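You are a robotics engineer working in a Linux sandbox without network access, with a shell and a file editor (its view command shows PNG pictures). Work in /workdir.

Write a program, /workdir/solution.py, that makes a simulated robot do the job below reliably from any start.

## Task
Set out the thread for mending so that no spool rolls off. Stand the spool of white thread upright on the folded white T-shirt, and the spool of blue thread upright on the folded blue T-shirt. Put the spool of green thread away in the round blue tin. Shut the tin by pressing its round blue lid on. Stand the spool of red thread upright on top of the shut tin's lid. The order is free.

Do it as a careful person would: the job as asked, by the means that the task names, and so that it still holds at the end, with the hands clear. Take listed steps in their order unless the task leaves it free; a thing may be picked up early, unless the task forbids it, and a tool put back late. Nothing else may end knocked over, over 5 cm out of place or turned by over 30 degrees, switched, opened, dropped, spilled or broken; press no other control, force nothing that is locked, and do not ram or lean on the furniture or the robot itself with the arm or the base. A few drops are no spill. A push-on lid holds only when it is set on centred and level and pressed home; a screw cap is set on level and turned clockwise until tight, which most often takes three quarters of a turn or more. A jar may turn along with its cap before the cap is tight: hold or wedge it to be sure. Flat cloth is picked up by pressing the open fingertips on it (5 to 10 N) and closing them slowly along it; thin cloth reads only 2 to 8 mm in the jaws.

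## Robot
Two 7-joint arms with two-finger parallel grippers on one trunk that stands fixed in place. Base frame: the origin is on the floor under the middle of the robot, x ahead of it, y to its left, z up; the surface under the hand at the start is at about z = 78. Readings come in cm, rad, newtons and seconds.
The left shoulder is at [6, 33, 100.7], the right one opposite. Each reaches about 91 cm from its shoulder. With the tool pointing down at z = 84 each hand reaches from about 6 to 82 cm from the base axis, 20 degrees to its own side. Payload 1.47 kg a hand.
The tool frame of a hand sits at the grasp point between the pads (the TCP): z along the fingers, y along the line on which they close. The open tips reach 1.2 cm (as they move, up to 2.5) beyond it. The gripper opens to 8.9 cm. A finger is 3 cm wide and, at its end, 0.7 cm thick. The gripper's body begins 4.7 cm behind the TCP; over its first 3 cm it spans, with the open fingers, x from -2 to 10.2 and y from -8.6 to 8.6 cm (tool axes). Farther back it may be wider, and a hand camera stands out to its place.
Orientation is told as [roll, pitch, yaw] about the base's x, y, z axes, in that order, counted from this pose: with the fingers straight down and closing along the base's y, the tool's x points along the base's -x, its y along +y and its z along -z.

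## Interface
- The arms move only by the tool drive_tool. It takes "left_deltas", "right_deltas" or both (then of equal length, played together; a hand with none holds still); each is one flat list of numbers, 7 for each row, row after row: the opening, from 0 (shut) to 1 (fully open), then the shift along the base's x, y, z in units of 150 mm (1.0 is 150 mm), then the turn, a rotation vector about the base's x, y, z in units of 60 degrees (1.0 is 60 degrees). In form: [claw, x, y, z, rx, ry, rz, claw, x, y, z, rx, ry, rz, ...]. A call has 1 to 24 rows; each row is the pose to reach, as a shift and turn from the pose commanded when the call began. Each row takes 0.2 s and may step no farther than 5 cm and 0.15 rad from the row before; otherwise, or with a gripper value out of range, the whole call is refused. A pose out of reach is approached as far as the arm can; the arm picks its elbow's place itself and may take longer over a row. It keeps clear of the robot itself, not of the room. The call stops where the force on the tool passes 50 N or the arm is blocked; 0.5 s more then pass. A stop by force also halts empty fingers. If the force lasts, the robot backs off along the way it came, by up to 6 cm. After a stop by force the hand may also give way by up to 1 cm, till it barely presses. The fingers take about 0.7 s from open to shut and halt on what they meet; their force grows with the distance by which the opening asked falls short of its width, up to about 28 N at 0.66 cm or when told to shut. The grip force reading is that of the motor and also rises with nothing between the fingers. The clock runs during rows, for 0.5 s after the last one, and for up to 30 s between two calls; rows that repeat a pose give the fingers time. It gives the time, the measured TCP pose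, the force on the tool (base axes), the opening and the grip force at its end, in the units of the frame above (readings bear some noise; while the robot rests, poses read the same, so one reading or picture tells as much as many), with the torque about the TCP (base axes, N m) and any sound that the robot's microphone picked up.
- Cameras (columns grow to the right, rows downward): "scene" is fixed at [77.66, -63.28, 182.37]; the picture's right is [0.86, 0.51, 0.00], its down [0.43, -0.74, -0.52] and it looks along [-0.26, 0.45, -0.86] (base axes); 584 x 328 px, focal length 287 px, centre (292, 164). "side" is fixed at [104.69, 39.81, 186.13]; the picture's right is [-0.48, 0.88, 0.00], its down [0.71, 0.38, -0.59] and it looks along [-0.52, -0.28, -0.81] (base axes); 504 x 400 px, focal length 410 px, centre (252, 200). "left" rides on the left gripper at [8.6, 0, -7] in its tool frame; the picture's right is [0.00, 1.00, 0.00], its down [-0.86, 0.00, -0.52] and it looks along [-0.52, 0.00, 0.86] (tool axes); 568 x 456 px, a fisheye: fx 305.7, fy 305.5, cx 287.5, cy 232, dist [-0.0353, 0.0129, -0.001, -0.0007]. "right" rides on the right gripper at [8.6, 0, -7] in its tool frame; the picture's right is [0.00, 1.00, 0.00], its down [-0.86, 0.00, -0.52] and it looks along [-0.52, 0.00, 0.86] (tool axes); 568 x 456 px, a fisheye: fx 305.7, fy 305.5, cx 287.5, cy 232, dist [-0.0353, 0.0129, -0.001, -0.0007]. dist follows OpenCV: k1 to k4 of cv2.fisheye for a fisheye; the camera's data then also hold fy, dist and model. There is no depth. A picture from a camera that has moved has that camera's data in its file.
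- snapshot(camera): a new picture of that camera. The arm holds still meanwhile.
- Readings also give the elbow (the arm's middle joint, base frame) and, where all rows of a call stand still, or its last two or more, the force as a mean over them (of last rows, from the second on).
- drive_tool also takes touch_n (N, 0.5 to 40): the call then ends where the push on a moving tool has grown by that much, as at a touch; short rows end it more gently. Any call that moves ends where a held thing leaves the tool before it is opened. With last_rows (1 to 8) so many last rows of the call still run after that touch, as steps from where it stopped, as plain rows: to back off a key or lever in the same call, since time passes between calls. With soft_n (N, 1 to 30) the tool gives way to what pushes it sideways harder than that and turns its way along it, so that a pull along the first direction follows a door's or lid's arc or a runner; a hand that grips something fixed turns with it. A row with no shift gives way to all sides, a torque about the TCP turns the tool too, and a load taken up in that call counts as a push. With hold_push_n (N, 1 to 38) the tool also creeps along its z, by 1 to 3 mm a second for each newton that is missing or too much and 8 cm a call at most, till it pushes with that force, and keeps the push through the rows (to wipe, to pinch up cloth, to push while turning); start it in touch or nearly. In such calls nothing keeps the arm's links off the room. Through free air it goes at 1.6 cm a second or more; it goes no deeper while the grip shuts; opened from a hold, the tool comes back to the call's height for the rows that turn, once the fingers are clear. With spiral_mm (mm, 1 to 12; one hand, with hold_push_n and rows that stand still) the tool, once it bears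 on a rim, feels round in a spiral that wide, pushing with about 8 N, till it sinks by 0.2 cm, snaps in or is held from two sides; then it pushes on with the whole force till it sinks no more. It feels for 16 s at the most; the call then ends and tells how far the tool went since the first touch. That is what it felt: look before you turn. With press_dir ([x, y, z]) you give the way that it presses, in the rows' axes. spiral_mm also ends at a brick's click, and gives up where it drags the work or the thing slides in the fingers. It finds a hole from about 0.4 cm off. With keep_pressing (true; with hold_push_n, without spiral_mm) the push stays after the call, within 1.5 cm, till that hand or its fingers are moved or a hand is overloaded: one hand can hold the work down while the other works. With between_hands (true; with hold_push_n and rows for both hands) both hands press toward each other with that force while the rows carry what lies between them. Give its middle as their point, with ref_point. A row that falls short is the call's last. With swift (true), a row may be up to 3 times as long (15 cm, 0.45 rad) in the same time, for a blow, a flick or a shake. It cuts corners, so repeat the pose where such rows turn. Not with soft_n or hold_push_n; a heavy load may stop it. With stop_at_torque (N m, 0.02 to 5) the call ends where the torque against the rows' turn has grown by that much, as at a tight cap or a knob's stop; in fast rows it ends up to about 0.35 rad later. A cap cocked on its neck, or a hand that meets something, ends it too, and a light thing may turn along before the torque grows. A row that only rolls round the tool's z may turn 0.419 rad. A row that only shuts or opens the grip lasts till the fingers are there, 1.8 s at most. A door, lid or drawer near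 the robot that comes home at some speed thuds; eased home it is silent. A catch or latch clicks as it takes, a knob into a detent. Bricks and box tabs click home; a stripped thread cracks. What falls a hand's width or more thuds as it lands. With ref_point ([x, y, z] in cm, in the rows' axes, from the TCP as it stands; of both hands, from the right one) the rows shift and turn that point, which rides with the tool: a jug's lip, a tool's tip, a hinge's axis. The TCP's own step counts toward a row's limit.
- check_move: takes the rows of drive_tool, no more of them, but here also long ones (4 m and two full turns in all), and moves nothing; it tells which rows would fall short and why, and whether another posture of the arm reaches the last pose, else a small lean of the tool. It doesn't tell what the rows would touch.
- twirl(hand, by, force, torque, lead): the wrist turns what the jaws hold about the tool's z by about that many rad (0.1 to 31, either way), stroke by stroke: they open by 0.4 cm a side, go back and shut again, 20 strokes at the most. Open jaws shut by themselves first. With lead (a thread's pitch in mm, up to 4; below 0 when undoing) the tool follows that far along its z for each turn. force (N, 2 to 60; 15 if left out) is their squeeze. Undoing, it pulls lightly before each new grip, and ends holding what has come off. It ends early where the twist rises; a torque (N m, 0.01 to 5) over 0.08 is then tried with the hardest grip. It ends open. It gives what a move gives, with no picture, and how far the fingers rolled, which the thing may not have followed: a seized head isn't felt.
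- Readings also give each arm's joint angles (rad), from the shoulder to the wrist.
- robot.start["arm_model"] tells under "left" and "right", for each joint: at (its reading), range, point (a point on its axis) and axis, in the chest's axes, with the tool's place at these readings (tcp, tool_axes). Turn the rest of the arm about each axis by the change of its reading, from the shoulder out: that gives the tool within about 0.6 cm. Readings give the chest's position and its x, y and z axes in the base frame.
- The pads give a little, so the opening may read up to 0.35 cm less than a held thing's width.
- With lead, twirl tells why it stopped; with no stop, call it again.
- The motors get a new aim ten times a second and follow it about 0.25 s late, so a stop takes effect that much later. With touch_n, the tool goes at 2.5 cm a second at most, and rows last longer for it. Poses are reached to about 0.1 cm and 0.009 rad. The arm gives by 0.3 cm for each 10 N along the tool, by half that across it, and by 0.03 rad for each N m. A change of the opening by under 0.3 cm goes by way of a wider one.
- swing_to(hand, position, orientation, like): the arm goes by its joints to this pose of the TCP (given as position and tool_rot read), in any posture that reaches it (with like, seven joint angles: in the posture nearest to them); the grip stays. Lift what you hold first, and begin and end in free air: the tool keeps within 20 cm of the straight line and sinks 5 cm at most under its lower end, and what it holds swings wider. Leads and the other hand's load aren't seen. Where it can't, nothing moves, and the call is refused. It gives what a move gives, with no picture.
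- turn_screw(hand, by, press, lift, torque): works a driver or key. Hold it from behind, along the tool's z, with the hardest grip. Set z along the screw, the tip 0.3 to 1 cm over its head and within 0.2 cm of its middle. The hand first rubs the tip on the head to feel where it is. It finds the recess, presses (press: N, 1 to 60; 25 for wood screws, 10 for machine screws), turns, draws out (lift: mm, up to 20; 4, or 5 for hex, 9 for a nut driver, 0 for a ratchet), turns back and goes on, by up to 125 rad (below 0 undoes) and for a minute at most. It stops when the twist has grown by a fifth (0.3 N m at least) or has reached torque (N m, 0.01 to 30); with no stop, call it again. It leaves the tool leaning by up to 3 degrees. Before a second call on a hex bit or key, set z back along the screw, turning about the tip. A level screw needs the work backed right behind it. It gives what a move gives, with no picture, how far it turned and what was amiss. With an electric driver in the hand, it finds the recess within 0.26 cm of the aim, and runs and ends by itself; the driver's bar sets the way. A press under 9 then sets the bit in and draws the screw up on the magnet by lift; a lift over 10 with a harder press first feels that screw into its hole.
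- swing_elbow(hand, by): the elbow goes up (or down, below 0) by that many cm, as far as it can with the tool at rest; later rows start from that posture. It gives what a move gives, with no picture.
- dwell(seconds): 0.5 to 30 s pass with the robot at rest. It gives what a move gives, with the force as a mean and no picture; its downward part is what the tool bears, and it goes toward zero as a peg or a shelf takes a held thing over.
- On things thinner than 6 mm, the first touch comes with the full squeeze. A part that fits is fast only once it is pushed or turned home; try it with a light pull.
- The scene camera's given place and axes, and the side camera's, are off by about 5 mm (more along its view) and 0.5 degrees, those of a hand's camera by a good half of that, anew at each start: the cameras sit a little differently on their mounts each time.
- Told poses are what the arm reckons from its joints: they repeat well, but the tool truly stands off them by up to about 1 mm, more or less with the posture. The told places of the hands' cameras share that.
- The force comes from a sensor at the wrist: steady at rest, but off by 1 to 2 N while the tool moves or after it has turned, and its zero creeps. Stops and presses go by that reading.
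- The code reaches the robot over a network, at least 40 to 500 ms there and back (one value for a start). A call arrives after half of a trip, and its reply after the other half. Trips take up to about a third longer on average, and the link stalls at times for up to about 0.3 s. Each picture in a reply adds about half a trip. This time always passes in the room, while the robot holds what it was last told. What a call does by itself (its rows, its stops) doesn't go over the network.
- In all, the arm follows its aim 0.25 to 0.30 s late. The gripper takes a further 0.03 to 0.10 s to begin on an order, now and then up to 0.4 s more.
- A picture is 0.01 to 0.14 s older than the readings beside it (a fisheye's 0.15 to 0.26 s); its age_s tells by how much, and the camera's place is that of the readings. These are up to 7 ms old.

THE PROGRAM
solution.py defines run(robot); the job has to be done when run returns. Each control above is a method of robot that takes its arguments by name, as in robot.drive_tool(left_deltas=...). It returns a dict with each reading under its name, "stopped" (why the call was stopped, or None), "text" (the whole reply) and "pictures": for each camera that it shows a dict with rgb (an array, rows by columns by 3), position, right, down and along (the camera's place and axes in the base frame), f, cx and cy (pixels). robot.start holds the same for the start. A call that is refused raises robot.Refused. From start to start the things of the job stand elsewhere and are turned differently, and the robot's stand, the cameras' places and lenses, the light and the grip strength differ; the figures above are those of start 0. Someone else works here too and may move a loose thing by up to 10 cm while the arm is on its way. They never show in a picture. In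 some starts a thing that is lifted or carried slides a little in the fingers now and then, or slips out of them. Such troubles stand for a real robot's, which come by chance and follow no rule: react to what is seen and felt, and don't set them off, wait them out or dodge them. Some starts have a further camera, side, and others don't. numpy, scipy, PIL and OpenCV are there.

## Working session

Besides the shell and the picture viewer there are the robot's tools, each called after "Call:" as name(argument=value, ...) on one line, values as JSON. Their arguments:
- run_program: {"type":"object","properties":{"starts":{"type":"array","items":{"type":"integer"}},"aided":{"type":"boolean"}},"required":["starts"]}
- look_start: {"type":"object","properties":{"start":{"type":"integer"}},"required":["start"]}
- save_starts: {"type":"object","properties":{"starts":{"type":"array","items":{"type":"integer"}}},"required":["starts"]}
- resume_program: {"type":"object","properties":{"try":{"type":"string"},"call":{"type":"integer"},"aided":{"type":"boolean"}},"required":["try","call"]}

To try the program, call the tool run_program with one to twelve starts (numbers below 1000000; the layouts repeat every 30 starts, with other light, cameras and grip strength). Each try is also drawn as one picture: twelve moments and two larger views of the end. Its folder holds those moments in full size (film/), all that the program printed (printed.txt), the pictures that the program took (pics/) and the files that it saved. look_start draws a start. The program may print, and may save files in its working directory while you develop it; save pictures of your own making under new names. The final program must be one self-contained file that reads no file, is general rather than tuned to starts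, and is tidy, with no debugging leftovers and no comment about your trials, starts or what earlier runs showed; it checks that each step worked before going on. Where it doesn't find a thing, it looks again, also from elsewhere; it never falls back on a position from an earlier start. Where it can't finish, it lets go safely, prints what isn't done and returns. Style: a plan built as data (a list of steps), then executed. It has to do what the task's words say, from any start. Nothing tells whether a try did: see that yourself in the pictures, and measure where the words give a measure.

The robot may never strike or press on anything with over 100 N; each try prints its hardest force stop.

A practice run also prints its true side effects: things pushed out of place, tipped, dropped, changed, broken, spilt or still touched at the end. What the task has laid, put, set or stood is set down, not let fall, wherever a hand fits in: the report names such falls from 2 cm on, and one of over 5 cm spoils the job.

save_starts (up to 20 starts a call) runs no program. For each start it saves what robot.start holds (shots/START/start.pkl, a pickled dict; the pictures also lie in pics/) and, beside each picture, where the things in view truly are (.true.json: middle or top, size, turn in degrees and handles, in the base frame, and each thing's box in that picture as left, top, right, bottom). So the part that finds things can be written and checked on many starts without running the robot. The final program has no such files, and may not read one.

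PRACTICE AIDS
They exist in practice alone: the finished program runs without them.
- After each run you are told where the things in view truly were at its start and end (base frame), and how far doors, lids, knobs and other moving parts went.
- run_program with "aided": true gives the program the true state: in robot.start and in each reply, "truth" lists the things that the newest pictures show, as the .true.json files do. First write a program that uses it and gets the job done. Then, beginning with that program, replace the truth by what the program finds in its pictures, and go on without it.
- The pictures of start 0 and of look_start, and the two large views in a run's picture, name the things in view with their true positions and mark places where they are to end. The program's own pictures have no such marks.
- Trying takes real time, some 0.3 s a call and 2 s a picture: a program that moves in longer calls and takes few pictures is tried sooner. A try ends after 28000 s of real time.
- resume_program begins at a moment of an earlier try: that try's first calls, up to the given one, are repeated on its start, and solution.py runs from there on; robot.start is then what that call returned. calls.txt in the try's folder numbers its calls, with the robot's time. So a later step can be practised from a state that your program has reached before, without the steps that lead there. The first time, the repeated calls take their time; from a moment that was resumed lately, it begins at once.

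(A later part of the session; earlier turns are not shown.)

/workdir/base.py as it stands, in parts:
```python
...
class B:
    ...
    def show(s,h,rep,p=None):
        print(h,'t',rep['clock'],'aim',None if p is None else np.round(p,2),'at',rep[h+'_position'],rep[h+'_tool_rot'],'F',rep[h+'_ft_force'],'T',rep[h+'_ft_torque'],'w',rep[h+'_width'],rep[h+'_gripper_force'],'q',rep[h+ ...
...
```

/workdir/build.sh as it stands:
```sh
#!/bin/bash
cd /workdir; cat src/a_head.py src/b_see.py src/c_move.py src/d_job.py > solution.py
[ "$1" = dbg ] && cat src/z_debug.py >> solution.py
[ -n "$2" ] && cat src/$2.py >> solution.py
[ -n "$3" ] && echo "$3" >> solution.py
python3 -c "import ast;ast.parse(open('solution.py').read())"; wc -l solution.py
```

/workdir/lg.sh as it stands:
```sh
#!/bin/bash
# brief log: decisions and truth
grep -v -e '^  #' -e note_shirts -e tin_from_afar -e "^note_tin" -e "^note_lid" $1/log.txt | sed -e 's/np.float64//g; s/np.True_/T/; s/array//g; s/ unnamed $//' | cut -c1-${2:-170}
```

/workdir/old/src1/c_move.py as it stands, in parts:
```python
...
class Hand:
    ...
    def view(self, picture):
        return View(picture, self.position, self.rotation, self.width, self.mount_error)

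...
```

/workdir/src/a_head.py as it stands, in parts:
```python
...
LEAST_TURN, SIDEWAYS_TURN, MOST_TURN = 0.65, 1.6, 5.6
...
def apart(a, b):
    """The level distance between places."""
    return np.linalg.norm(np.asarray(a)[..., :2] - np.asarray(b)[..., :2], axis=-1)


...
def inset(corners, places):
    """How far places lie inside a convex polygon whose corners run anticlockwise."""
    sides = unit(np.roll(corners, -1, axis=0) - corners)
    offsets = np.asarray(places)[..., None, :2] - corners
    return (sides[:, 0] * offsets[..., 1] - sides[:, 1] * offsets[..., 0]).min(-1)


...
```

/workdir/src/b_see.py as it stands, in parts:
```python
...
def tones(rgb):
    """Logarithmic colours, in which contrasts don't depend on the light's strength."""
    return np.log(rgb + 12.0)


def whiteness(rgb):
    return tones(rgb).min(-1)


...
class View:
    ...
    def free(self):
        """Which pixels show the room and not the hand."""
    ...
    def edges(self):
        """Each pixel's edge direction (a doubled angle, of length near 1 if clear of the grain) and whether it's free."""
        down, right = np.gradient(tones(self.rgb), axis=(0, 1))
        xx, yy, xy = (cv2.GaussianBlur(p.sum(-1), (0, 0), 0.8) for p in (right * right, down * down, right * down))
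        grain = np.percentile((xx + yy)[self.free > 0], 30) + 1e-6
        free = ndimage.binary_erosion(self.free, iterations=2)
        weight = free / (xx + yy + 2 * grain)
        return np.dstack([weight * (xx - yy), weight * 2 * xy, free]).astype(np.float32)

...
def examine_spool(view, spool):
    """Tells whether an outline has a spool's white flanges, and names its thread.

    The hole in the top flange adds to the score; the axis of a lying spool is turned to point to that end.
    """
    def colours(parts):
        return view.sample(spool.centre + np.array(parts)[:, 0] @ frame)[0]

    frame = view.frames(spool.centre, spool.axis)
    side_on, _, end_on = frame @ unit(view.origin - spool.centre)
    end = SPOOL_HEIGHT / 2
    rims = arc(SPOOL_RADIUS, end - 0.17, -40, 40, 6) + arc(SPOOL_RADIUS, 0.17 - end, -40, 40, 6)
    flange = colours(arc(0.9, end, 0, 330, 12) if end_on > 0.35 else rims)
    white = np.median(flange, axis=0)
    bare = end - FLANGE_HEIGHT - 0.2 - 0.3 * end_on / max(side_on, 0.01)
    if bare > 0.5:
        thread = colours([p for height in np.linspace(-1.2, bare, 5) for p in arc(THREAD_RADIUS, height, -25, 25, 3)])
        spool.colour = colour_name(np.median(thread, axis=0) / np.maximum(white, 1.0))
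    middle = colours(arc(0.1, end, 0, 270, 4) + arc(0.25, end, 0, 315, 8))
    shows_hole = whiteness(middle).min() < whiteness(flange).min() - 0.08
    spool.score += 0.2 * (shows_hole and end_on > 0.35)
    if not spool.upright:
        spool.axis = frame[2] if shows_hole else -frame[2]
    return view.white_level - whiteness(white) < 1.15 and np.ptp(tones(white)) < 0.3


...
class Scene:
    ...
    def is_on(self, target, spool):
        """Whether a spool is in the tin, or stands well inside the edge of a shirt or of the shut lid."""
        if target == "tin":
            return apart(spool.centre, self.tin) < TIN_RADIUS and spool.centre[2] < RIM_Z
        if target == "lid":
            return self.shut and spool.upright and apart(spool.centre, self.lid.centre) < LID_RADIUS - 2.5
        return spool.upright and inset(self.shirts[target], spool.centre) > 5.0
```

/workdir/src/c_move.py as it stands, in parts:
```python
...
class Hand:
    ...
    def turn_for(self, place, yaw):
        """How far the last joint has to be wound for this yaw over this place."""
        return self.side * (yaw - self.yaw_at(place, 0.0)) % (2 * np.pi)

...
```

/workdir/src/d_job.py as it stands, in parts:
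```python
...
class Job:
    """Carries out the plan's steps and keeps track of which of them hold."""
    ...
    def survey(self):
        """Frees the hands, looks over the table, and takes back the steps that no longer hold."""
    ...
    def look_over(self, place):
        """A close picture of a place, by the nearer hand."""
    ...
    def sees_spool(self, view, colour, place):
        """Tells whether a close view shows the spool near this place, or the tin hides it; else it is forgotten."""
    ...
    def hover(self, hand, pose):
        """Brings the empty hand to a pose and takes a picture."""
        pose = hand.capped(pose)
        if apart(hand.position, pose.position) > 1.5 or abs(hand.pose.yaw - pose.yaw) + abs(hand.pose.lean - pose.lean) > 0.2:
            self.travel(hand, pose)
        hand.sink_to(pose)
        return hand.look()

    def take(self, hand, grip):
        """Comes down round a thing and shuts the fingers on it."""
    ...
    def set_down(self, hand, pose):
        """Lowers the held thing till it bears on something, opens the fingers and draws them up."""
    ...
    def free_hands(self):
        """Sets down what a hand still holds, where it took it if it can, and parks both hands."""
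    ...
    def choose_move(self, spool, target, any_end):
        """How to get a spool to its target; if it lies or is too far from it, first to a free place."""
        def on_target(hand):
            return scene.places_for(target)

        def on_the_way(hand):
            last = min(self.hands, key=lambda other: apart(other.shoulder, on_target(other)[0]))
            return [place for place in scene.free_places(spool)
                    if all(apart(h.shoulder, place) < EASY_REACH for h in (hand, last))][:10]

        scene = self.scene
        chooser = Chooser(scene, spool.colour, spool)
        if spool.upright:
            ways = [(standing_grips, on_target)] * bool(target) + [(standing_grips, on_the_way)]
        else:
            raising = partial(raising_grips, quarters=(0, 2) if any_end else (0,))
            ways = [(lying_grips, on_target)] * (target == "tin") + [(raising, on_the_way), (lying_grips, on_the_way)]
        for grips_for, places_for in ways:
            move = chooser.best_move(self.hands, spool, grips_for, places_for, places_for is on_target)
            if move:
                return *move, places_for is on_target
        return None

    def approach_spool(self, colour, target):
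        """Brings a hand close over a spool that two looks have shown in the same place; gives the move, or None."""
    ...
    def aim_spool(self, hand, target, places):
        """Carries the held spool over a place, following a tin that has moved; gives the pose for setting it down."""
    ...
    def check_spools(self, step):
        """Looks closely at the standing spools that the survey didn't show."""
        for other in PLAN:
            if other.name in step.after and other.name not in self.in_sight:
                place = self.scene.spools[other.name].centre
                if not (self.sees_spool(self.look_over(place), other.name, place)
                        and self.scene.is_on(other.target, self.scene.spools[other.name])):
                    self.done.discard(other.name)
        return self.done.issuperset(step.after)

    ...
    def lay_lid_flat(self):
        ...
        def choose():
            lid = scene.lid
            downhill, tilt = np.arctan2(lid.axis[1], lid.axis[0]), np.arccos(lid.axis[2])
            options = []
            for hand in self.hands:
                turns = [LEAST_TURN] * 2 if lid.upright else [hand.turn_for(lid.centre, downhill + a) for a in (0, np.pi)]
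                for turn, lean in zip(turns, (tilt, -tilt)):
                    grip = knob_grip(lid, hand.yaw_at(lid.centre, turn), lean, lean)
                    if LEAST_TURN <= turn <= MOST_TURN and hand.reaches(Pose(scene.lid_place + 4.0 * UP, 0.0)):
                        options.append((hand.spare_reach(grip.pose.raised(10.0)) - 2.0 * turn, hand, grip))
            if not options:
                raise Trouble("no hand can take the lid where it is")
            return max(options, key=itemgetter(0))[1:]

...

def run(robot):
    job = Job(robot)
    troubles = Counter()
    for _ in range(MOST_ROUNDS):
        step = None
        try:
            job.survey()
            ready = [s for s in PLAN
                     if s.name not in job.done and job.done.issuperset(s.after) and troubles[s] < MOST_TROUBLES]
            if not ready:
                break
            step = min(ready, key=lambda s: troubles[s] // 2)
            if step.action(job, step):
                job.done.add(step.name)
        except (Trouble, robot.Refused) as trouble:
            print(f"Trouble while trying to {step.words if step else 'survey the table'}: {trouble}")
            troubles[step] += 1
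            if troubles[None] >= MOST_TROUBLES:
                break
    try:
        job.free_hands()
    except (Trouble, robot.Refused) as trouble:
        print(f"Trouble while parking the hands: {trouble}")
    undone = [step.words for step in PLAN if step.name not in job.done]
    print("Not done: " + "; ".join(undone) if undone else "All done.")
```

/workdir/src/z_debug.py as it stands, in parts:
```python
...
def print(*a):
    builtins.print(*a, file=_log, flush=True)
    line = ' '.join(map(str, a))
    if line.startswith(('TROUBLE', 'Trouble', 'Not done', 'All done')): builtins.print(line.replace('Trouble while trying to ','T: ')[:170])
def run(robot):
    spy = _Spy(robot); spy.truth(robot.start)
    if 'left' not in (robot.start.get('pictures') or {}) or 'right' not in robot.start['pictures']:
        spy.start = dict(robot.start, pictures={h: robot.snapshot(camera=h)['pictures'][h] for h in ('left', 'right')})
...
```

```bash
cd /workdir && python3 - <<'E'
def sub(f,a,b):
    s=open(f).read(); assert s.count(a)==1,(f,a,s.count(a)); open(f,'w').write(s.replace(a,b))
B,D='src/b_see.py','src/d_job.py'
sub(B,'''    return view.white_level - whiteness(white) < 1.15 and np.ptp(tones(white)) < 0.3
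''','''    bright = view.white_level - whiteness(white) < 1.15
    return (bright or spool.score > 0.78) and np.ptp(tones(white)) < 0.3
''')
sub(B,'''    """Tells whether an outline has a spool's white flanges, and names its thread.
''','''    """Tells whether an outline has a spool's white flanges, which may be shaded if it is clear; names its thread.
''')
sub(B,'''"""Each pixel's edge direction (a doubled angle, of length near 1 if clear of the grain) and whether it's free."""''',
 '''"""Each pixel's edge direction (a doubled angle, of length near 1 if above the grain) and whether it's free."""''')
sub(B,'''        return spool.upright and inset(self.shirts[target], spool.centre) > 5.0''',
 '''        return target in self.shirts and spool.upright and inset(self.shirts[target], spool.centre) > 5.0''')
sub(D,'''        if apart(hand.position, pose.position) > 1.5 or abs(hand.pose.yaw - pose.yaw) + abs(hand.pose.lean - pose.lean) > 0.2:
''','''        turn = abs(hand.pose.yaw - pose.yaw) + abs(hand.pose.lean - pose.lean)
        if apart(hand.position, pose.position) > 1.5 or turn > 0.2:
''')
sub(D,'''                turns = [LEAST_TURN] * 2 if lid.upright else [hand.turn_for(lid.centre, downhill + a) for a in (0, np.pi)]
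                for turn, lean in zip(turns, (tilt, -tilt)):
''','''                for yaw, lean in ((downhill, tilt), (downhill + np.pi, -tilt)):
                    turn = LEAST_TURN if lid.upright else hand.turn_for(lid.centre, yaw)
''')
sub(D,'''        """How to get a spool to its target; if it lies or is too far from it, first to a free place."""
''','''        """How to get a spool to its target; if it lies, is too far from it or has none, to a free place."""
''')
sub(D,'''            last = min(self.hands, key=lambda other: apart(other.shoulder, on_target(other)[0]))
''','''            goal = on_target(hand)[0] if target else scene.tin
            last = min(self.hands, key=lambda other: apart(other.shoulder, goal))
''')
sub(D,'''                place = self.scene.spools[other.name].centre
                if not (self.sees_spool(self.look_over(place), other.name, place)
                        and self.scene.is_on(other.target, self.scene.spools[other.name])):
                    self.done.discard(other.name)
''','''                spool = scene.spools.get(other.name)
                if not (spool and self.sees_spool(self.look_over(spool.centre), other.name, spool.centre)
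                        and scene.is_on(other.target, scene.spools[other.name])):
                    self.done.discard(other.name)
''')
sub(D,'''        """Looks closely at the standing spools that the survey didn't show."""
''','''        """Looks closely at the standing spools that the survey didn't show."""
        scene = self.scene
''')
E
cat src/y_off.py src/y_slip.py; cat > src/y_onlid.py <<'E'


def _prelude(robot):
    job = Job(robot); job.survey()
    which = _ONLID
    move = job.approach_spool(which, "lid")
    hand, grip, places, direct = move
    job.take(hand, grip); del job.scene.spools[which]
    pose = job.aim_spool(hand, "lid", places)
    job.set_down(hand, pose); job.free_hands()
    robot.start = dict(hand.readings); robot.start['pictures'] = {h: robot.snapshot(camera=h)['pictures'][h] for h in ('left', 'right')}
    print('PRELUDE DONE')
E
./build.sh dbg y_onlid "_ONLID='red'"
```

```text
# ---- development only: flipped posture, and a tin that is thought elsewhere
import os
_rng = np.random.default_rng(int.from_bytes(os.urandom(4), 'little'))
_init = Job.__init__
def _flipped(self, robot):
    _init(self, robot)
    for h in self.hands: h.cramped = _FLIP
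Job.__init__ = _flipped
_FLIP, _OFF = True, [0.6, 3.0, 6.0, 10.0]
_tl = Job.take_lid
def _off(self, choose):
    r = _tl(self, choose)
    if _OFF:
        d = _rng.choice(_OFF); _OFF.clear(); a = _rng.uniform(1.5, 4.7)
        self.scene.tin = self.scene.tin + d * np.array([np.cos(a), np.sin(a), 0])
        print('Trouble FAKE OFFSET', d, round(a, 1))
    return r
Job.take_lid = _off

# ---- development only: fake slips
import os
_rng = np.random.default_rng(int.from_bytes(os.urandom(4), 'little'))
_SLIP = dict(left=2, p_spool=0.45, p_lid=0.0)
_move = Hand.move
def _slippy(self, *poses, step=1.5):
    g = self.grip
    if g and len(poses) > 4 and _SLIP['left'] > 0 and _rng.random() < _SLIP['p_lid' if g.thing == 'lid' else 'p_spool']:
        _SLIP['left'] -= 1
        k = int(_rng.integers(len(poses) // 3, len(poses) + 1))
        _move(self, *poses[:k], step=step)
        if g.thing != 'lid':
            self.follow([self.pose._replace(lean=self.pose.lean + _rng.choice([-1, 1]) * _rng.uniform(0.2, 0.5))], 1.0)
        print('FAKE SLIP', g.thing, self.position)
        self.opening = 5.5; self.hold_still(); self.follow([self.pose.raised(3.0)], 1.5); self.opening = 0.0; self.hold_still(4)
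        raise Trouble('fake slip')
    return _move(self, *poses, step=step)
Hand.move = _slippy
1559 solution.py
```

Call:
run_program(starts=[1,6,10], aided=true)

```text
start 1: the program ran to its end; ended at 28 s after 14 calls; force stops 0; side effects: none; picture: runs/023_start1/film.png
truly, at the start (base frame, cm): thread spool middle [33.5, 17.9, 80.1], turned 120.0 degrees; folded t-shirt middle [46.5, 41.0, 79.0], turned 0.0 degrees; thread spool middle [36.1, -10.6, 80.1], turned 12.0 degrees; folded t-shirt middle [46.0, -38.0, 79.0], turned 0.0 degrees; thread spool middle [36.1, 0.7, 80.1], turned -32.0 degrees; sewing tin middle [51.0, 12.5, 82.2], turned -90.0 degrees; thread spool middle [37.2, -17.5, 80.1], turned -165.0 degrees; lid middle [51.0, -9.5, 79.7], turned -90.0 degrees
truly, at the end (base frame, cm): thread spool middle [33.5, 17.9, 80.1], turned 120.0 degrees; folded t-shirt middle [46.5, 41.0, 79.0], turned 0.0 degrees; thread spool middle [36.1, -10.6, 80.1], turned 12.0 degrees; folded t-shirt middle [46.0, -38.0, 79.0], turned 0.0 degrees; thread spool middle [36.1, 0.7, 80.1], turned -32.0 degrees; sewing tin middle [51.0, 12.5, 82.2], turned -90.0 degrees; thread spool middle [47.8, -12.7, 82.0], turned -122.0 degrees; lid middle [51.0, -9.5, 79.7], turned -90.0 degrees; steam iron middle [80.0, 4.6, 85.1], turned 26.0 degrees; iron's heat dial middle [77.7, 3.5, 85.3], turned to 0.0 degrees (shut 0.0, open 270.0); iron's spray button middle [82.6, 4.7, 91.7], slid to -0.0 (shut 0.0, open 0.3); iron's steam burst button middle [81.8, 6.5, 91.7], slid to -0.0 (shut 0.0, open 0.3); iron's steam slider middle [85.7, 7.3, 91.2], slid to 0.0 (shut 0.0, open 0.8); iron's filler flap middle [88.5, 8.6, 88.0], turned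 to -0.0 degrees (shut 0.0, open 100.0); teal print dress middle [87.4, 18.6, 78.2], its own corners [[65.2, 54.4, 78.0], [64.5, -23.6, 78.0], [114.2, -23.4, 78.0], [94.5, 52.5, 78.0]], 100% lying open; iron's cord middle [87.7, -36.4, 81.2]
truly, parts that move: iron's heat dial turns from 0 (shut) to 270 (open) degrees: 0 at the start, 0 to 0 on the way, 0 at the end; iron's spray button slides from 0 (shut) to 3 (open) mm: -0 at the start, -0 to -0 on the way, -0 at the end; iron's steam burst button slides from 0 (shut) to 3 (open) mm: -0 at the start, -0 to -0 on the way, -0 at the end; iron's steam slider slides from 0 (shut) to 8 (open) mm: 0 at the start, 0 to 0 on the way, 0 at the end; iron's filler flap turns from 0 (shut) to 100 (open) degrees: -0 at the start, -0 to -0 on the way, -0 at the end
CRASH ^^^^^^^
  File "solution.py", line 796, in move
    self.check_grip()
    ~~~~~~~~~~~~~~~^^
  File "solution.py", line 837, in check_grip
    raise Trouble(f"the {self.name} hand doesn't hold the {self.grip.thing} (any more)")
<run_path>.Trouble: the right hand doesn't hold the red spool (any more)

start 6: the program ran to its end; ended at 305 s after 163 calls; force stops 0; side effects: none; picture: runs/023_start6/film.png
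truly, at the start (base frame, cm): thread spool middle [45.8, 21.7, 80.1], turned 33.0 degrees; folded t-shirt middle [55.6, 45.2, 79.0], turned -4.0 degrees; thread spool middle [46.6, 0.7, 80.1], turned 120.0 degrees; folded t-shirt middle [53.6, -44.5, 79.0], turned 177.0 degrees; thread spool middle [43.3, 8.0, 80.1], turned -169.0 degrees; sewing tin middle [61.0, 12.5, 82.2], turned -90.0 degrees; thread spool middle [46.9, -13.0, 80.1], turned -148.0 degrees; lid middle [61.0, -9.5, 79.7], turned -90.0 degrees
truly, at the end (base frame, cm): thread spool middle [55.0, 44.1, 82.2], turned 62.0 degrees; folded t-shirt middle [55.6, 45.2, 79.0], turned -4.0 degrees; thread spool middle [53.0, -44.1, 82.2], turned 67.0 degrees; folded t-shirt middle [53.6, -44.5, 79.0], turned 177.0 degrees; thread spool middle [61.1, 12.3, 80.5], turned -155.0 degrees; sewing tin middle [61.2, 12.4, 82.2], turned -90.0 degrees; thread spool middle [64.9, 12.5, 89.1], turned -115.0 degrees; lid middle [61.2, 12.4, 86.8], turned -90.0 degrees
truly, parts that move: iron's heat dial turns from 0 (shut) to 270 (open) degrees: 0 at the start, 0 to 0 on the way, 0 at the end; iron's spray button slides from 0 (shut) to 3 (open) mm: -0 at the start, -0 to -0 on the way, -0 at the end; iron's steam burst button slides from 0 (shut) to 3 (open) mm: -0 at the start, -0 to -0 on the way, -0 at the end; iron's steam slider slides from 0 (shut) to 8 (open) mm: 0 at the start, 0 to 0 on the way, 0 at the end; iron's filler flap turns from 0 (shut) to 100 (open) degrees: -0 at the start, -0 to -0 on the way, -0 at the end
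All done.

start 10: the program ran to its end; ended at 342 s after 170 calls; force stops 0; side effects: none; picture: runs/023_start10/film.png
truly, at the start (base frame, cm): thread spool middle [40.0, 5.8, 80.1], turned -77.0 degrees; folded t-shirt middle [51.5, 36.0, 79.0], turned 0.0 degrees; thread spool middle [41.6, -15.5, 80.1], turned -159.0 degrees; folded t-shirt middle [48.7, -47.0, 79.0], turned 6.0 degrees; thread spool middle [39.0, 0.5, 80.1], turned -76.0 degrees; sewing tin middle [56.0, 7.5, 82.2], turned -90.0 degrees; thread spool middle [39.7, -5.4, 80.1], turned 133.0 degrees; lid middle [56.0, -14.5, 79.7], turned -90.0 degrees
truly, at the end (base frame, cm): thread spool middle [51.0, 35.0, 82.2], turned -76.0 degrees; folded t-shirt middle [51.5, 36.0, 79.0], turned 0.0 degrees; thread spool middle [48.0, -47.0, 82.2], turned 142.0 degrees; folded t-shirt middle [48.7, -47.0, 79.0], turned 6.0 degrees; thread spool middle [56.0, 7.5, 80.5], turned -58.0 degrees; sewing tin middle [56.1, 7.6, 82.2], turned -90.0 degrees; thread spool middle [59.9, 7.5, 89.1], turned -163.0 degrees; lid middle [56.1, 7.6, 86.8], turned -90.0 degrees
truly, parts that move: iron's heat dial turns from 0 (shut) to 270 (open) degrees: 0 at the start, 0 to 0 on the way, 0 at the end; iron's spray button slides from 0 (shut) to 3 (open) mm: -0 at the start, -0 to -0 on the way, -0 at the end; iron's steam burst button slides from 0 (shut) to 3 (open) mm: -0 at the start, -0 to -0 on the way, -0 at the end; iron's steam slider slides from 0 (shut) to 8 (open) mm: 0 at the start, 0 to 0 on the way, 0 at the end; iron's filler flap turns from 0 (shut) to 100 (open) degrees: -0 at the start, -0 to -0 on the way, -0 at the end
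All done.
```

```bash
cd /workdir && python3 - <<'E'
def sub(f,a,b):
    s=open(f).read(); assert s.count(a)==1,(f,a,s.count(a)); open(f,'w').write(s.replace(a,b))
D='src/d_job.py'
sub(D,'''def run(robot):
    job = Job(robot)
''','''def run(robot):
    """Works through the plan. A refused call or any other error is met like a Trouble, so that it ends safely."""
    job = Job(robot)
''')
sub(D,'''        except (Trouble, robot.Refused) as trouble:
            print(f"Trouble while trying''','''        except Exception as trouble:
            print(f"Trouble while trying''')
sub(D,'''    except (Trouble, robot.Refused) as trouble:
        print(f"Trouble while parking''','''    except Exception as trouble:
        print(f"Trouble while parking''')
sub('src/z_debug.py','''    line = ' '.join(map(str, a))
''','''    line = ' '.join(map(str, a))
    import sys
    if line.startswith('Trouble') and sys.exc_info()[0] not in (None, Trouble):
        builtins.print(traceback.format_exc(), file=_log, flush=True); builtins.print('BUG', traceback.format_exc()[-300:])
''')
E
./build.sh dbg
```

```text
1550 solution.py
```

Call:
run_program(starts=[72,73,74,75,76,77,78,79,63,90,91,92], aided=true)

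```text
start 72: the program ran to its end; ended at 239 s after 119 calls; force stops 0; side effects: none; picture: runs/024_start72/film.png
truly, at the start (base frame, cm): thread spool middle [39.3, 19.4, 80.1], turned -71.0 degrees; folded t-shirt middle [51.5, 41.0, 79.0], turned 0.0 degrees; thread spool middle [41.0, -12.3, 80.1], turned -59.0 degrees; folded t-shirt middle [51.0, -38.0, 79.0], turned 0.0 degrees; thread spool middle [42.1, 2.4, 80.1], turned 148.0 degrees; sewing tin middle [56.0, 12.5, 82.2], turned -90.0 degrees; thread spool middle [40.6, 9.2, 80.1], turned 79.0 degrees; lid middle [56.0, -9.5, 79.7], turned -90.0 degrees
truly, at the end (base frame, cm): thread spool middle [50.9, 39.9, 82.2], turned -129.0 degrees; folded t-shirt middle [51.5, 41.0, 79.0], turned 0.0 degrees; thread spool middle [50.0, -38.0, 82.2], turned -95.0 degrees; folded t-shirt middle [51.0, -38.0, 79.0], turned 0.0 degrees; thread spool middle [56.0, 12.4, 80.5], turned 167.0 degrees; sewing tin middle [56.2, 12.4, 82.2], turned -90.0 degrees; thread spool middle [59.4, 14.2, 89.1], turned 95.0 degrees; lid middle [56.2, 12.4, 86.8], turned -90.0 degrees
truly, parts that move: iron's heat dial turns from 0 (shut) to 270 (open) degrees: 0 at the start, 0 to 0 on the way, 0 at the end; iron's steam burst button slides from 0 (shut) to 3 (open) mm: -0 at the start, -0 to -0 on the way, -0 at the end; iron's spray button slides from 0 (shut) to 3 (open) mm: -0 at the start, -0 to -0 on the way, -0 at the end; iron's steam slider slides from 0 (shut) to 8 (open) mm: 0 at the start, 0 to 0 on the way, 0 at the end; iron's filler flap turns from 0 (shut) to 100 (open) degrees: -0 at the start, -0 to -0 on the way, -0 at the end
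All done.

start 73: the program ran to its end; ended at 247 s after 128 calls; force stops 0; side effects: none; picture: runs/024_start73/film.png
truly, at the start (base frame, cm): thread spool middle [34.4, 0.7, 80.1], turned 35.0 degrees; folded t-shirt middle [46.5, 41.0, 79.0], turned 0.0 degrees; thread spool middle [34.9, -6.0, 80.1], turned -118.0 degrees; folded t-shirt middle [44.4, -49.7, 79.0], turned -175.0 degrees; thread spool middle [37.1, 16.7, 80.1], turned 158.0 degrees; sewing tin middle [51.0, 12.5, 82.2], turned -90.0 degrees; thread spool middle [35.5, 7.5, 80.1], turned -6.0 degrees; lid middle [51.0, -9.5, 79.7], turned -90.0 degrees
truly, at the end (base frame, cm): thread spool middle [46.0, 40.0, 82.2], turned 34.0 degrees; folded t-shirt middle [46.5, 41.0, 79.0], turned 0.0 degrees; thread spool middle [44.1, -49.0, 82.2], turned -157.0 degrees; folded t-shirt middle [44.4, -49.7, 79.0], turned -175.0 degrees; thread spool middle [51.1, 12.4, 80.5], turned 160.0 degrees; sewing tin middle [51.1, 12.4, 82.2], turned -90.0 degrees; thread spool middle [55.0, 12.4, 89.1], turned 12.0 degrees; lid middle [51.1, 12.4, 86.8], turned -90.0 degrees
truly, parts that move: iron's heat dial turns from 0 (shut) to 270 (open) degrees: 0 at the start, 0 to 0 on the way, 0 at the end; iron's steam burst button slides from 0 (shut) to 3 (open) mm: -0 at the start, -0 to -0 on the way, -0 at the end; iron's spray button slides from 0 (shut) to 3 (open) mm: -0 at the start, -0 to -0 on the way, -0 at the end; iron's filler flap turns from 0 (shut) to 100 (open) degrees: -0 at the start, -0 to -0 on the way, -0 at the end
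All done.

start 74: the program ran to its end; ended at 215 s after 119 calls; force stops 0; side effects: none; picture: runs/024_start74/film.png
truly, at the start (base frame, cm): thread spool middle [40.8, 21.2, 80.1], turned -82.0 degrees; folded t-shirt middle [48.7, 49.8, 79.0], turned -174.0 degrees; thread spool middle [42.8, -15.5, 80.1], turned 22.0 degrees; folded t-shirt middle [51.0, -38.0, 79.0], turned 0.0 degrees; thread spool middle [43.1, 5.7, 80.1], turned -11.0 degrees; sewing tin middle [56.0, 12.5, 82.2], turned -90.0 degrees; thread spool middle [40.1, 10.3, 80.1], turned 95.0 degrees; lid middle [56.0, -9.5, 79.7], turned -90.0 degrees
truly, at the end (base frame, cm): thread spool middle [48.0, 48.9, 82.2], turned -42.0 degrees; folded t-shirt middle [48.7, 49.8, 79.0], turned -174.0 degrees; thread spool middle [50.2, -38.1, 82.2], turned -10.0 degrees; folded t-shirt middle [51.0, -38.0, 79.0], turned 0.0 degrees; thread spool middle [56.2, 12.3, 80.5], turned -13.0 degrees; sewing tin middle [56.2, 12.5, 82.2], turned -90.0 degrees; thread spool middle [60.0, 12.6, 89.1], turned 108.0 degrees; lid middle [56.2, 12.5, 86.8], turned -90.0 degrees
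truly, parts that move: iron's heat dial turns from 0 (shut) to 270 (open) degrees: 0 at the start, 0 to 0 on the way, 0 at the end; iron's steam burst button slides from 0 (shut) to 3 (open) mm: -0 at the start, -0 to -0 on the way, -0 at the end; iron's spray button slides from 0 (shut) to 3 (open) mm: -0 at the start, -0 to -0 on the way, -0 at the end; iron's filler flap turns from 0 (shut) to 100 (open) degrees: -0 at the start, -0 to -0 on the way, -0 at the end
All done.

start 75: the program ran to its end; ended at 241 s after 121 calls; force stops 0; side effects: none; picture: runs/024_start75/film.png
truly, at the start (base frame, cm): thread spool middle [41.5, 2.8, 80.1], turned 29.0 degrees; folded t-shirt middle [51.5, 41.0, 79.0], turned 0.0 degrees; thread spool middle [40.1, -17.1, 80.1], turned 105.0 degrees; folded t-shirt middle [51.0, -38.0, 79.0], turned 0.0 degrees; thread spool middle [39.3, 10.4, 80.1], turned 28.0 degrees; sewing tin middle [56.0, 12.5, 82.2], turned -90.0 degrees; thread spool middle [41.5, -8.9, 80.1], turned -166.0 degrees; lid middle [56.0, -9.5, 79.7], turned -90.0 degrees
truly, at the end (base frame, cm): thread spool middle [51.0, 40.0, 82.2], turned 78.0 degrees; folded t-shirt middle [51.5, 41.0, 79.0], turned 0.0 degrees; thread spool middle [50.0, -38.0, 82.2], turned 134.0 degrees; folded t-shirt middle [51.0, -38.0, 79.0], turned 0.0 degrees; thread spool middle [56.2, 12.2, 80.5], turned 40.0 degrees; sewing tin middle [56.3, 12.3, 82.2], turned -90.0 degrees; thread spool middle [59.5, 14.1, 89.1], turned -136.0 degrees; lid middle [56.3, 12.3, 86.8], turned -90.0 degrees
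truly, parts that move: iron's heat dial turns from 0 (shut) to 270 (open) degrees: 0 at the start, 0 to 0 on the way, 0 at the end; iron's steam burst button slides from 0 (shut) to 3 (open) mm: -0 at the start, -0 to -0 on the way, -0 at the end; iron's spray button slides from 0 (shut) to 3 (open) mm: -0 at the start, -0 to -0 on the way, -0 at the end; iron's steam slider slides from 0 (shut) to 8 (open) mm: 0 at the start, 0 to 0 on the way, 0 at the end; iron's filler flap turns from 0 (shut) to 100 (open) degrees: -0 at the start, -0 to -0 on the way, -0 at the end
All done.

start 76: the program ran to its end; ended at 247 s after 120 calls; force stops 0; side effects: none; picture: runs/024_start76/film.png
truly, at the start (base frame, cm): thread spool middle [36.8, 18.1, 80.1], turned 6.0 degrees; folded t-shirt middle [48.9, 48.9, 79.0], turned -177.0 degrees; thread spool middle [34.6, -12.7, 80.1], turned -160.0 degrees; folded t-shirt middle [46.0, -33.0, 79.0], turned 0.0 degrees; thread spool middle [36.0, 11.0, 80.1], turned -90.0 degrees; sewing tin middle [51.0, 17.5, 82.2], turned -90.0 degrees; thread spool middle [34.5, -0.9, 80.1], turned -128.0 degrees; lid middle [51.0, -4.5, 79.7], turned -90.0 degrees
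truly, at the end (base frame, cm): thread spool middle [48.1, 48.0, 82.2], turned 52.0 degrees; folded t-shirt middle [48.9, 48.9, 79.0], turned -177.0 degrees; thread spool middle [45.1, -32.9, 82.2], turned -113.0 degrees; folded t-shirt middle [46.0, -33.0, 79.0], turned 0.0 degrees; thread spool middle [51.2, 17.3, 80.5], turned -72.0 degrees; sewing tin middle [51.3, 17.4, 82.2], turned -90.0 degrees; thread spool middle [54.4, 19.1, 89.1], turned -94.0 degrees; lid middle [51.3, 17.4, 86.8], turned -90.0 degrees
truly, parts that move: iron's heat dial turns from 0 (shut) to 270 (open) degrees: 0 at the start, 0 to 0 on the way, 0 at the end; iron's steam burst button slides from 0 (shut) to 3 (open) mm: -0 at the start, -0 to -0 on the way, -0 at the end; iron's spray button slides from 0 (shut) to 3 (open) mm: -0 at the start, -0 to -0 on the way, -0 at the end; iron's steam slider slides from 0 (shut) to 8 (open) mm: 0 at the start, 0 to 0 on the way, 0 at the end; iron's filler flap turns from 0 (shut) to 100 (open) degrees: -0 at the start, -0 to -0 on the way, -0 at the end
All done.

start 77: the program ran to its end; ended at 219 s after 118 calls; force stops 0; side effects: none; picture: runs/024_start77/film.png
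truly, at the start (base frame, cm): thread spool middle [35.1, 20.3, 80.1], turned -112.0 degrees; folded t-shirt middle [46.5, 41.0, 79.0], turned 0.0 degrees; thread spool middle [35.3, -15.5, 80.1], turned 52.0 degrees; folded t-shirt middle [46.0, -38.0, 79.0], turned 0.0 degrees; thread spool middle [37.1, -6.1, 80.1], turned -24.0 degrees; sewing tin middle [51.0, 12.5, 82.2], turned -90.0 degrees; thread spool middle [36.8, 11.8, 80.1], turned 50.0 degrees; lid middle [51.0, -9.5, 79.7], turned -90.0 degrees
truly, at the end (base frame, cm): thread spool middle [45.9, 40.0, 82.2], turned -79.0 degrees; folded t-shirt middle [46.5, 41.0, 79.0], turned 0.0 degrees; thread spool middle [46.0, -38.0, 82.2], turned 20.0 degrees; folded t-shirt middle [46.0, -38.0, 79.0], turned 0.0 degrees; thread spool middle [51.1, 12.5, 80.5], turned 4.0 degrees; sewing tin middle [51.2, 12.5, 82.2], turned -90.0 degrees; thread spool middle [54.3, 14.4, 89.1], turned 63.0 degrees; lid middle [51.2, 12.5, 86.8], turned -90.0 degrees
truly, parts that move: iron's heat dial turns from 0 (shut) to 270 (open) degrees: 0 at the start, 0 to 0 on the way, 0 at the end; iron's steam burst button slides from 0 (shut) to 3 (open) mm: -0 at the start, -0 to -0 on the way, -0 at the end; iron's spray button slides from 0 (shut) to 3 (open) mm: -0 at the start, -0 to -0 on the way, -0 at the end; iron's steam slider slides from 0 (shut) to 8 (open) mm: 0 at the start, 0 to 0 on the way, 0 at the end; iron's filler flap turns from 0 (shut) to 100 (open) degrees: -0 at the start, -0 to -0 on the way, -0 at the end
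All done.

start 78: the program ran to its end; ended at 266 s after 130 calls; force stops 0; side effects: none; picture: runs/024_start78/film.png
truly, at the start (base frame, cm): thread spool middle [34.1, 19.3, 80.1], turned 141.0 degrees; folded t-shirt middle [46.5, 41.0, 79.0], turned 0.0 degrees; thread spool middle [34.6, -11.7, 80.1], turned -84.0 degrees; folded t-shirt middle [42.7, -41.1, 79.0], turned -179.0 degrees; thread spool middle [33.4, 8.6, 80.1], turned -46.0 degrees; sewing tin middle [51.0, 12.5, 82.2], turned -90.0 degrees; thread spool middle [36.7, -19.0, 80.1], turned 31.0 degrees; lid middle [51.0, -9.5, 79.7], turned -90.0 degrees
truly, at the end (base frame, cm): thread spool middle [45.9, 40.9, 82.2], turned 170.0 degrees; folded t-shirt middle [46.5, 41.0, 79.0], turned 0.0 degrees; thread spool middle [42.0, -40.0, 82.2], turned -132.0 degrees; folded t-shirt middle [42.7, -41.1, 79.0], turned -179.0 degrees; thread spool middle [51.0, 12.4, 80.5], turned -29.0 degrees; sewing tin middle [51.1, 12.4, 82.2], turned -90.0 degrees; thread spool middle [54.8, 12.5, 89.1], turned 110.0 degrees; lid middle [51.1, 12.4, 86.8], turned -90.0 degrees
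truly, parts that move: iron's heat dial turns from 0 (shut) to 270 (open) degrees: 0 at the start, 0 to 0 on the way, 0 at the end; iron's steam burst button slides from 0 (shut) to 3 (open) mm: -0 at the start, -0 to -0 on the way, -0 at the end; iron's spray button slides from 0 (shut) to 3 (open) mm: -0 at the start, -0 to -0 on the way, -0 at the end; iron's steam slider slides from 0 (shut) to 8 (open) mm: 0 at the start, 0 to 0 on the way, 0 at the end; iron's filler flap turns from 0 (shut) to 100 (open) degrees: -0 at the start, -0 to -0 on the way, -0 at the end
All done.

start 79: the program ran to its end; ended at 242 s after 128 calls; force stops 0; side effects: none; picture: runs/024_start79/film.png
truly, at the start (base frame, cm): thread spool middle [38.8, 17.0, 80.1], turned -58.0 degrees; folded t-shirt middle [51.5, 46.0, 79.0], turned 0.0 degrees; thread spool middle [40.1, -10.8, 80.1], turned -101.0 degrees; folded t-shirt middle [51.0, -33.0, 79.0], turned 0.0 degrees; thread spool middle [39.3, 9.2, 80.1], turned 83.0 degrees; sewing tin middle [56.0, 17.5, 82.2], turned -90.0 degrees; thread spool middle [38.4, 1.4, 80.1], turned -88.0 degrees; lid middle [56.0, -4.5, 79.7], turned -90.0 degrees
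truly, at the end (base frame, cm): thread spool middle [51.0, 44.9, 82.2], turned -17.0 degrees; folded t-shirt middle [51.5, 46.0, 79.0], turned 0.0 degrees; thread spool middle [51.1, -33.0, 82.2], turned -134.0 degrees; folded t-shirt middle [51.0, -33.0, 79.0], turned 0.0 degrees; thread spool middle [56.2, 17.4, 80.5], turned 102.0 degrees; sewing tin middle [56.2, 17.4, 82.2], turned -90.0 degrees; thread spool middle [59.4, 19.2, 89.1], turned -44.0 degrees; lid middle [56.2, 17.4, 86.8], turned -90.0 degrees
truly, parts that move: iron's heat dial turns from 0 (shut) to 270 (open) degrees: 0 at the start, 0 to 0 on the way, 0 at the end; iron's steam burst button slides from 0 (shut) to 3 (open) mm: -0 at the start, -0 to -0 on the way, -0 at the end; iron's spray button slides from 0 (shut) to 3 (open) mm: -0 at the start, -0 to -0 on the way, -0 at the end; iron's steam slider slides from 0 (shut) to 8 (open) mm: 0 at the start, 0 to 0 on the way, 0 at the end; iron's filler flap turns from 0 (shut) to 100 (open) degrees: -0 at the start, -0 to -0 on the way, -0 at the end
All done.

start 63: the program ran to its end; ended at 276 s after 132 calls; force stops 0; side effects: none; picture: runs/024_start63/film.png
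truly, at the start (base frame, cm): thread spool middle [46.4, 26.7, 80.1], turned -79.0 degrees; folded t-shirt middle [51.2, 49.6, 79.0], turned -91.0 degrees; thread spool middle [42.2, -7.8, 80.1], turned 113.0 degrees; folded t-shirt middle [51.0, -38.0, 79.0], turned 0.0 degrees; thread spool middle [40.7, -0.5, 80.1], turned -44.0 degrees; sewing tin middle [56.0, 12.5, 82.2], turned -90.0 degrees; thread spool middle [41.8, 20.4, 80.1], turned 96.0 degrees; lid middle [56.0, -9.5, 79.7], turned -90.0 degrees
truly, at the end (base frame, cm): thread spool middle [50.0, 48.1, 82.2], turned -113.0 degrees; folded t-shirt middle [51.2, 49.6, 79.0], turned -91.0 degrees; thread spool middle [50.0, -38.0, 82.2], turned 72.0 degrees; folded t-shirt middle [51.0, -38.0, 79.0], turned 0.0 degrees; thread spool middle [56.2, 12.2, 80.5], turned -27.0 degrees; sewing tin middle [56.2, 12.3, 82.2], turned -90.0 degrees; thread spool middle [60.1, 12.3, 89.1], turned 95.0 degrees; lid middle [56.2, 12.3, 86.8], turned -90.0 degrees
truly, parts that move: iron's heat dial turns from 0 (shut) to 270 (open) degrees: 0 at the start, 0 to 0 on the way, 0 at the end; iron's steam burst button slides from 0 (shut) to 3 (open) mm: -0 at the start, -0 to -0 on the way, -0 at the end; iron's spray button slides from 0 (shut) to 3 (open) mm: -0 at the start, -0 to -0 on the way, -0 at the end; iron's steam slider slides from 0 (shut) to 8 (open) mm: 0 at the start, 0 to 0 on the way, 0 at the end; iron's filler flap turns from 0 (shut) to 100 (open) degrees: -0 at the start, -0 to -0 on the way, -0 at the end
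T: put the green spool in the tin: the tin seems to have been moved
All done.

start 90: the program ran to its end; ended at 239 s after 114 calls; force stops 0; side effects: none; picture: runs/024_start90/film.png
truly, at the start (base frame, cm): thread spool middle [43.3, 23.7, 80.1], turned -167.0 degrees; folded t-shirt middle [51.1, 48.1, 79.0], turned -176.0 degrees; thread spool middle [39.3, -11.3, 80.1], turned -57.0 degrees; folded t-shirt middle [49.6, -39.3, 79.0], turned -178.0 degrees; thread spool middle [38.8, 7.6, 80.1], turned 83.0 degrees; sewing tin middle [56.0, 12.5, 82.2], turned -90.0 degrees; thread spool middle [38.1, -2.4, 80.1], turned 10.0 degrees; lid middle [56.0, -9.5, 79.7], turned -90.0 degrees
truly, at the end (base frame, cm): thread spool middle [50.9, 46.8, 82.2], turned 149.0 degrees; folded t-shirt middle [51.1, 48.1, 79.0], turned -176.0 degrees; thread spool middle [49.1, -38.2, 82.2], turned -97.0 degrees; folded t-shirt middle [49.6, -39.3, 79.0], turned -178.0 degrees; thread spool middle [56.1, 12.3, 80.5], turned 96.0 degrees; sewing tin middle [56.2, 12.4, 82.2], turned -90.0 degrees; thread spool middle [59.4, 14.3, 89.1], turned 39.0 degrees; lid middle [56.2, 12.4, 86.8], turned -89.0 degrees
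truly, parts that move: iron's heat dial turns from 0 (shut) to 270 (open) degrees: 0 at the start, 0 to 0 on the way, 0 at the end; iron's steam burst button slides from 0 (shut) to 3 (open) mm: -0 at the start, -0 to -0 on the way, -0 at the end; iron's spray button slides from 0 (shut) to 3 (open) mm: -0 at the start, -0 to -0 on the way, -0 at the end; iron's filler flap turns from 0 (shut) to 100 (open) degrees: -0 at the start, -0 to -0 on the way, -0 at the end
All done.

start 91: the program ran to its end; ended at 264 s after 121 calls; force stops 0; side effects: none; picture: runs/024_start91/film.png
truly, at the start (base frame, cm): thread spool middle [33.5, 17.9, 80.1], turned 120.0 degrees; folded t-shirt middle [46.5, 41.0, 79.0], turned 0.0 degrees; thread spool middle [36.1, -10.6, 80.1], turned 12.0 degrees; folded t-shirt middle [46.0, -38.0, 79.0], turned 0.0 degrees; thread spool middle [36.1, 0.7, 80.1], turned -32.0 degrees; sewing tin middle [51.0, 12.5, 82.2], turned -90.0 degrees; thread spool middle [37.2, -17.5, 80.1], turned -165.0 degrees; lid middle [51.0, -9.5, 79.7], turned -90.0 degrees
truly, at the end (base frame, cm): thread spool middle [46.0, 40.0, 82.2], turned 166.0 degrees; folded t-shirt middle [46.5, 41.0, 79.0], turned 0.0 degrees; thread spool middle [45.1, -38.0, 82.2], turned -33.0 degrees; folded t-shirt middle [46.0, -38.0, 79.0], turned 0.0 degrees; thread spool middle [51.0, 12.4, 80.5], turned -13.0 degrees; sewing tin middle [51.1, 12.4, 82.2], turned -90.0 degrees; thread spool middle [54.7, 12.3, 89.1], turned -124.0 degrees; lid middle [51.1, 12.4, 86.8], turned -91.0 degrees
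truly, parts that move: iron's heat dial turns from 0 (shut) to 270 (open) degrees: 0 at the start, 0 to 0 on the way, 0 at the end; iron's steam burst button slides from 0 (shut) to 3 (open) mm: -0 at the start, -0 to -0 on the way, -0 at the end; iron's spray button slides from 0 (shut) to 3 (open) mm: -0 at the start, -0 to -0 on the way, -0 at the end; iron's steam slider slides from 0 (shut) to 8 (open) mm: 0 at the start, 0 to 0 on the way, 0 at the end; iron's filler flap turns from 0 (shut) to 100 (open) degrees: -0 at the start, -0 to -0 on the way, -0 at the end
All done.

start 92: the program ran to its end; ended at 353 s after 156 calls; force stops 0; side effects: none; picture: runs/024_start92/film.png
truly, at the start (base frame, cm): thread spool middle [43.1, 15.5, 80.1], turned -99.0 degrees; folded t-shirt middle [51.5, 41.0, 79.0], turned 0.0 degrees; thread spool middle [39.1, -12.5, 80.1], turned 146.0 degrees; folded t-shirt middle [51.1, -43.9, 79.0], turned -1.0 degrees; thread spool middle [42.2, 2.4, 80.1], turned -9.0 degrees; sewing tin middle [56.0, 12.5, 82.2], turned -90.0 degrees; thread spool middle [42.8, -22.3, 80.1], turned 21.0 degrees; lid middle [56.0, -9.5, 79.7], turned -90.0 degrees
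truly, at the end (base frame, cm): thread spool middle [51.0, 39.9, 82.2], turned -65.0 degrees; folded t-shirt middle [51.5, 41.0, 79.0], turned 0.0 degrees; thread spool middle [51.0, -42.9, 82.2], turned 101.0 degrees; folded t-shirt middle [51.1, -43.9, 79.0], turned -2.0 degrees; thread spool middle [56.3, 12.4, 80.5], turned 9.0 degrees; sewing tin middle [56.3, 12.4, 82.2], turned -90.0 degrees; thread spool middle [59.9, 12.6, 89.1], turned 98.0 degrees; lid middle [56.3, 12.4, 86.8], turned -90.0 degrees
truly, parts that move: iron's heat dial turns from 0 (shut) to 270 (open) degrees: 0 at the start, 0 to 0 on the way, 0 at the end; iron's steam burst button slides from 0 (shut) to 3 (open) mm: -0 at the start, -0 to -0 on the way, -0 at the end; iron's spray button slides from 0 (shut) to 3 (open) mm: -0 at the start, -0 to -0 on the way, -0 at the end; iron's steam slider slides from 0 (shut) to 8 (open) mm: 0 at the start, 0 to 0 on the way, 0 at the end; iron's filler flap turns from 0 (shut) to 100 (open) degrees: -0 at the start, -0 to -0 on the way, -0 at the end
T: stand the white spool on the white shirt: no hand can take the white spool where it is
T: stand the white spool on the white shirt: no hand can take the white spool where it is
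All done.
```

```bash
cd /workdir && ./lg.sh runs/024_start92 190 | cut -c1-190 | head -60; grep tin_from_afar runs/024_start63/log.txt | cut -c1-160
```

```text
    TRUE spool[43.1, 15.5, 80.1]/0 t-shirt[51.5, 41.0, 79.0]/0 spool[39.1, -12.5, 80.1]/0 t-shirt[51.1, -43.9, 79.0]/0 spool[42.2, 2.4, 80.1]/0 tin[56.0, 12.5, 82.2]/0 spool[42.8, -22.3, 80.
note_spools 0.5s blue[ 39.51 -12.28  80.15]1.05 white[43.32 15.89 80.15]1.02 red[ 43.26 -22.2   80.15]1.04 green[42.35  2.58 80.15]1.02
choose_move 0.5s ('left', ([43.32, 15.89, 80.95]), (3.27), 0.0, 6.0, True, ([51., 40., 80.]), True)
note_spools 0.7s green[42.06  2.44 80.15]1.01
note_spools 0.2s white[43.11 15.51 80.15]1.11 green[42.17  2.33 80.15]1.07
choose_move 0.6s ('left', ([43.11, 15.51, 80.95]), (3.27), 0.0, 6.0, True, ([51., 40., 80.]), True)
note_spools 0.5s white[43.13 15.7  80.15]0.59 green[42.07  2.4  80.15]1.05
note_spools 0.5s white[42.12  2.59 80.15]0.73
choose_move 0.8s None
Trouble while trying to stand the white spool on the white shirt: no hand can take the white spool where it is
note_spools 0.5s blue[ 39.48 -12.31  80.15]1.06 white[43.27 15.79 80.15]1.04 red[ 43.2  -22.22  80.15]1.04 green[42.36  2.57 80.15]1.01
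choose_move 0.5s ('left', ([43.27, 15.79, 80.95]), (3.27), 0.0, 6.0, True, ([51., 40., 80.]), True)
note_spools 0.6s white[43.11 15.69 80.15]0.66 green[42.06  2.39 80.15]1.02
note_spools 0.5s white[42.07  2.6  80.15]0.73
choose_move 0.9s None
Trouble while trying to stand the white spool on the white shirt: no hand can take the white spool where it is
note_spools 0.5s blue[ 39.5  -12.27  80.15]1.06 white[43.3  15.93 80.15]1.05 red[ 43.24 -22.19  80.15]1.05 green[42.37  2.66 80.15]1.01
choose_move 0.7s ('right', ([ 39.5 , -12.27,  80.95]), (0.65), 0.0, 6.0, True, ([ 51., -43.,  80.]), True)
note_spools 0.1s red[ 42.85 -22.33  80.15]1.11 green[42.37  2.65 80.15]1.09 blue[ 39.12 -12.44  80.15]1.07
note_spools 0.2s blue[ 39.16 -12.47  80.15]1.08 green[42.23  2.48 80.15]1.13 red[ 42.74 -22.25  80.15]0.67
    TRUE spool[39.1, -12.5, 80.2]/0
    TRUE spool[39.1, -12.4, 83.2]/0
    TRUE spool[45.0, -27.8, 86.2]/1
    TRUE spool[51.0, -42.9, 85.1]/0
    TRUE spool[50.9, -42.9, 82.1]/0
    TRUE spool[51.0, -42.9, 82.2]/0
note_spools 0.1s blue[ 51.06 -43.05  82.15]1.06
note_spools 0.4s red[ 43.21 -22.21  80.15]1.06 white[43.31 15.78 80.15]1.05 green[42.33  2.61 80.15]1.01 blue[ 51.11 -42.89  82.15]1.00
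choose_move 0.5s ('left', ([42.33,  2.61, 80.95]), (0.65), 0.0, 6.0, True, ([56.06, 12.77, 78.4 ]), True)
note_spools 0.2s white[43.03 15.39 80.15]1.05 green[42.16  2.43 80.15]1.08
note_spools 0.2s white[43.12 15.43 80.15]1.07 green[42.2   2.42 80.15]1.10
    TRUE spool[42.2, 2.4, 80.2]/0
    TRUE spool[42.3, 2.4, 87.9]/1
    TRUE spool[56.1, 12.7, 91.7]/1
    TRUE spool[55.9, 12.5, 84.0]/1
    TRUE spool[56.0, 12.5, 80.6]/0
    TRUE spool[56.0, 12.5, 80.5]/0
note_spools 0.1s white[43.18 15.62 80.15]1.05 green[56.08 12.53 80.55]1.07
note_spools 0.6s red[ 43.25 -22.22  80.15]1.04 white[43.33 15.94 80.15]1.04 green[56.43 12.94 80.55]0.99 blue[ 51.07 -42.81  82.15]0.99
note_spools 0.1s white[43.08 15.59 80.15]1.09 green[55.93 12.48 80.55]1.08
    TRUE lid[56.0, -9.5, 90.0]/0
    TRUE lid[56.0, 12.5, 90.0]/1
    TRUE lid[56.1, 12.5, 86.9]/0
    TRUE spool[56.3, 12.4, 80.5]/0 tin[56.3, 12.4, 82.2]/0 lid[56.3, 12.4, 86.8]/0
note_spools 0.4s red[ 43.2  -22.21  80.15]1.04 white[43.26 15.8  80.15]1.04 blue[ 51.12 -42.83  82.15]0.98
choose_move 0.5s ('right', ([ 43.2 , -22.21,  81.11]), (1.57), -0.12, 5.2, True, ([59.9 , 12.2 , 86.95]), True)
note_spools 0.1s red[ 42.88 -22.37  80.15]1.07
note_spools 0.1s red[ 42.86 -22.34  80.15]1.06
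    TRUE spool[42.8, -22.3, 80.2]/1
    TRUE spool[42.9, -22.2, 84.2]/1
    TRUE spool[52.0, -3.7, 89.3]/1
    TRUE spool[59.8, 12.2, 93.6]/1
    TRUE spool[60.0, 12.5, 92.6]/1
    TRUE spool[59.9, 12.5, 89.1]/0
    TRUE spool[59.9, 12.6, 89.1]/0
note_spools 0.1s red[59.98 12.62 89.1 ]1.10
note_spools 0.4s red[60.32 13.02 89.1 ]1.01 white[43.3  15.81 80.15]1.04 blue[ 51.07 -42.83  82.15]0.99
choose_move 0.5s ('left', ([43.3 , 15.81, 81.11]), (0.65), -0.12, 4.4, True, ([51., 40., 80.]), True)
note_spools 0.1s white[43.17 15.51 80.15]1.12
note_spools 0.1s white[43.13 15.51 80.15]1.10
tin_from_afar [(array([1. , 1.4]), 0.81), (array([3. , 4.6]), 0.7)]
tin_from_afar [(array([1. , 1.4]), 0.79), (array([3.8, 5.8]), 0.73)]
tin_from_afar [(array([3.4, 5.4]), 0.74), (array([1., 1.]), 0.68)]
```

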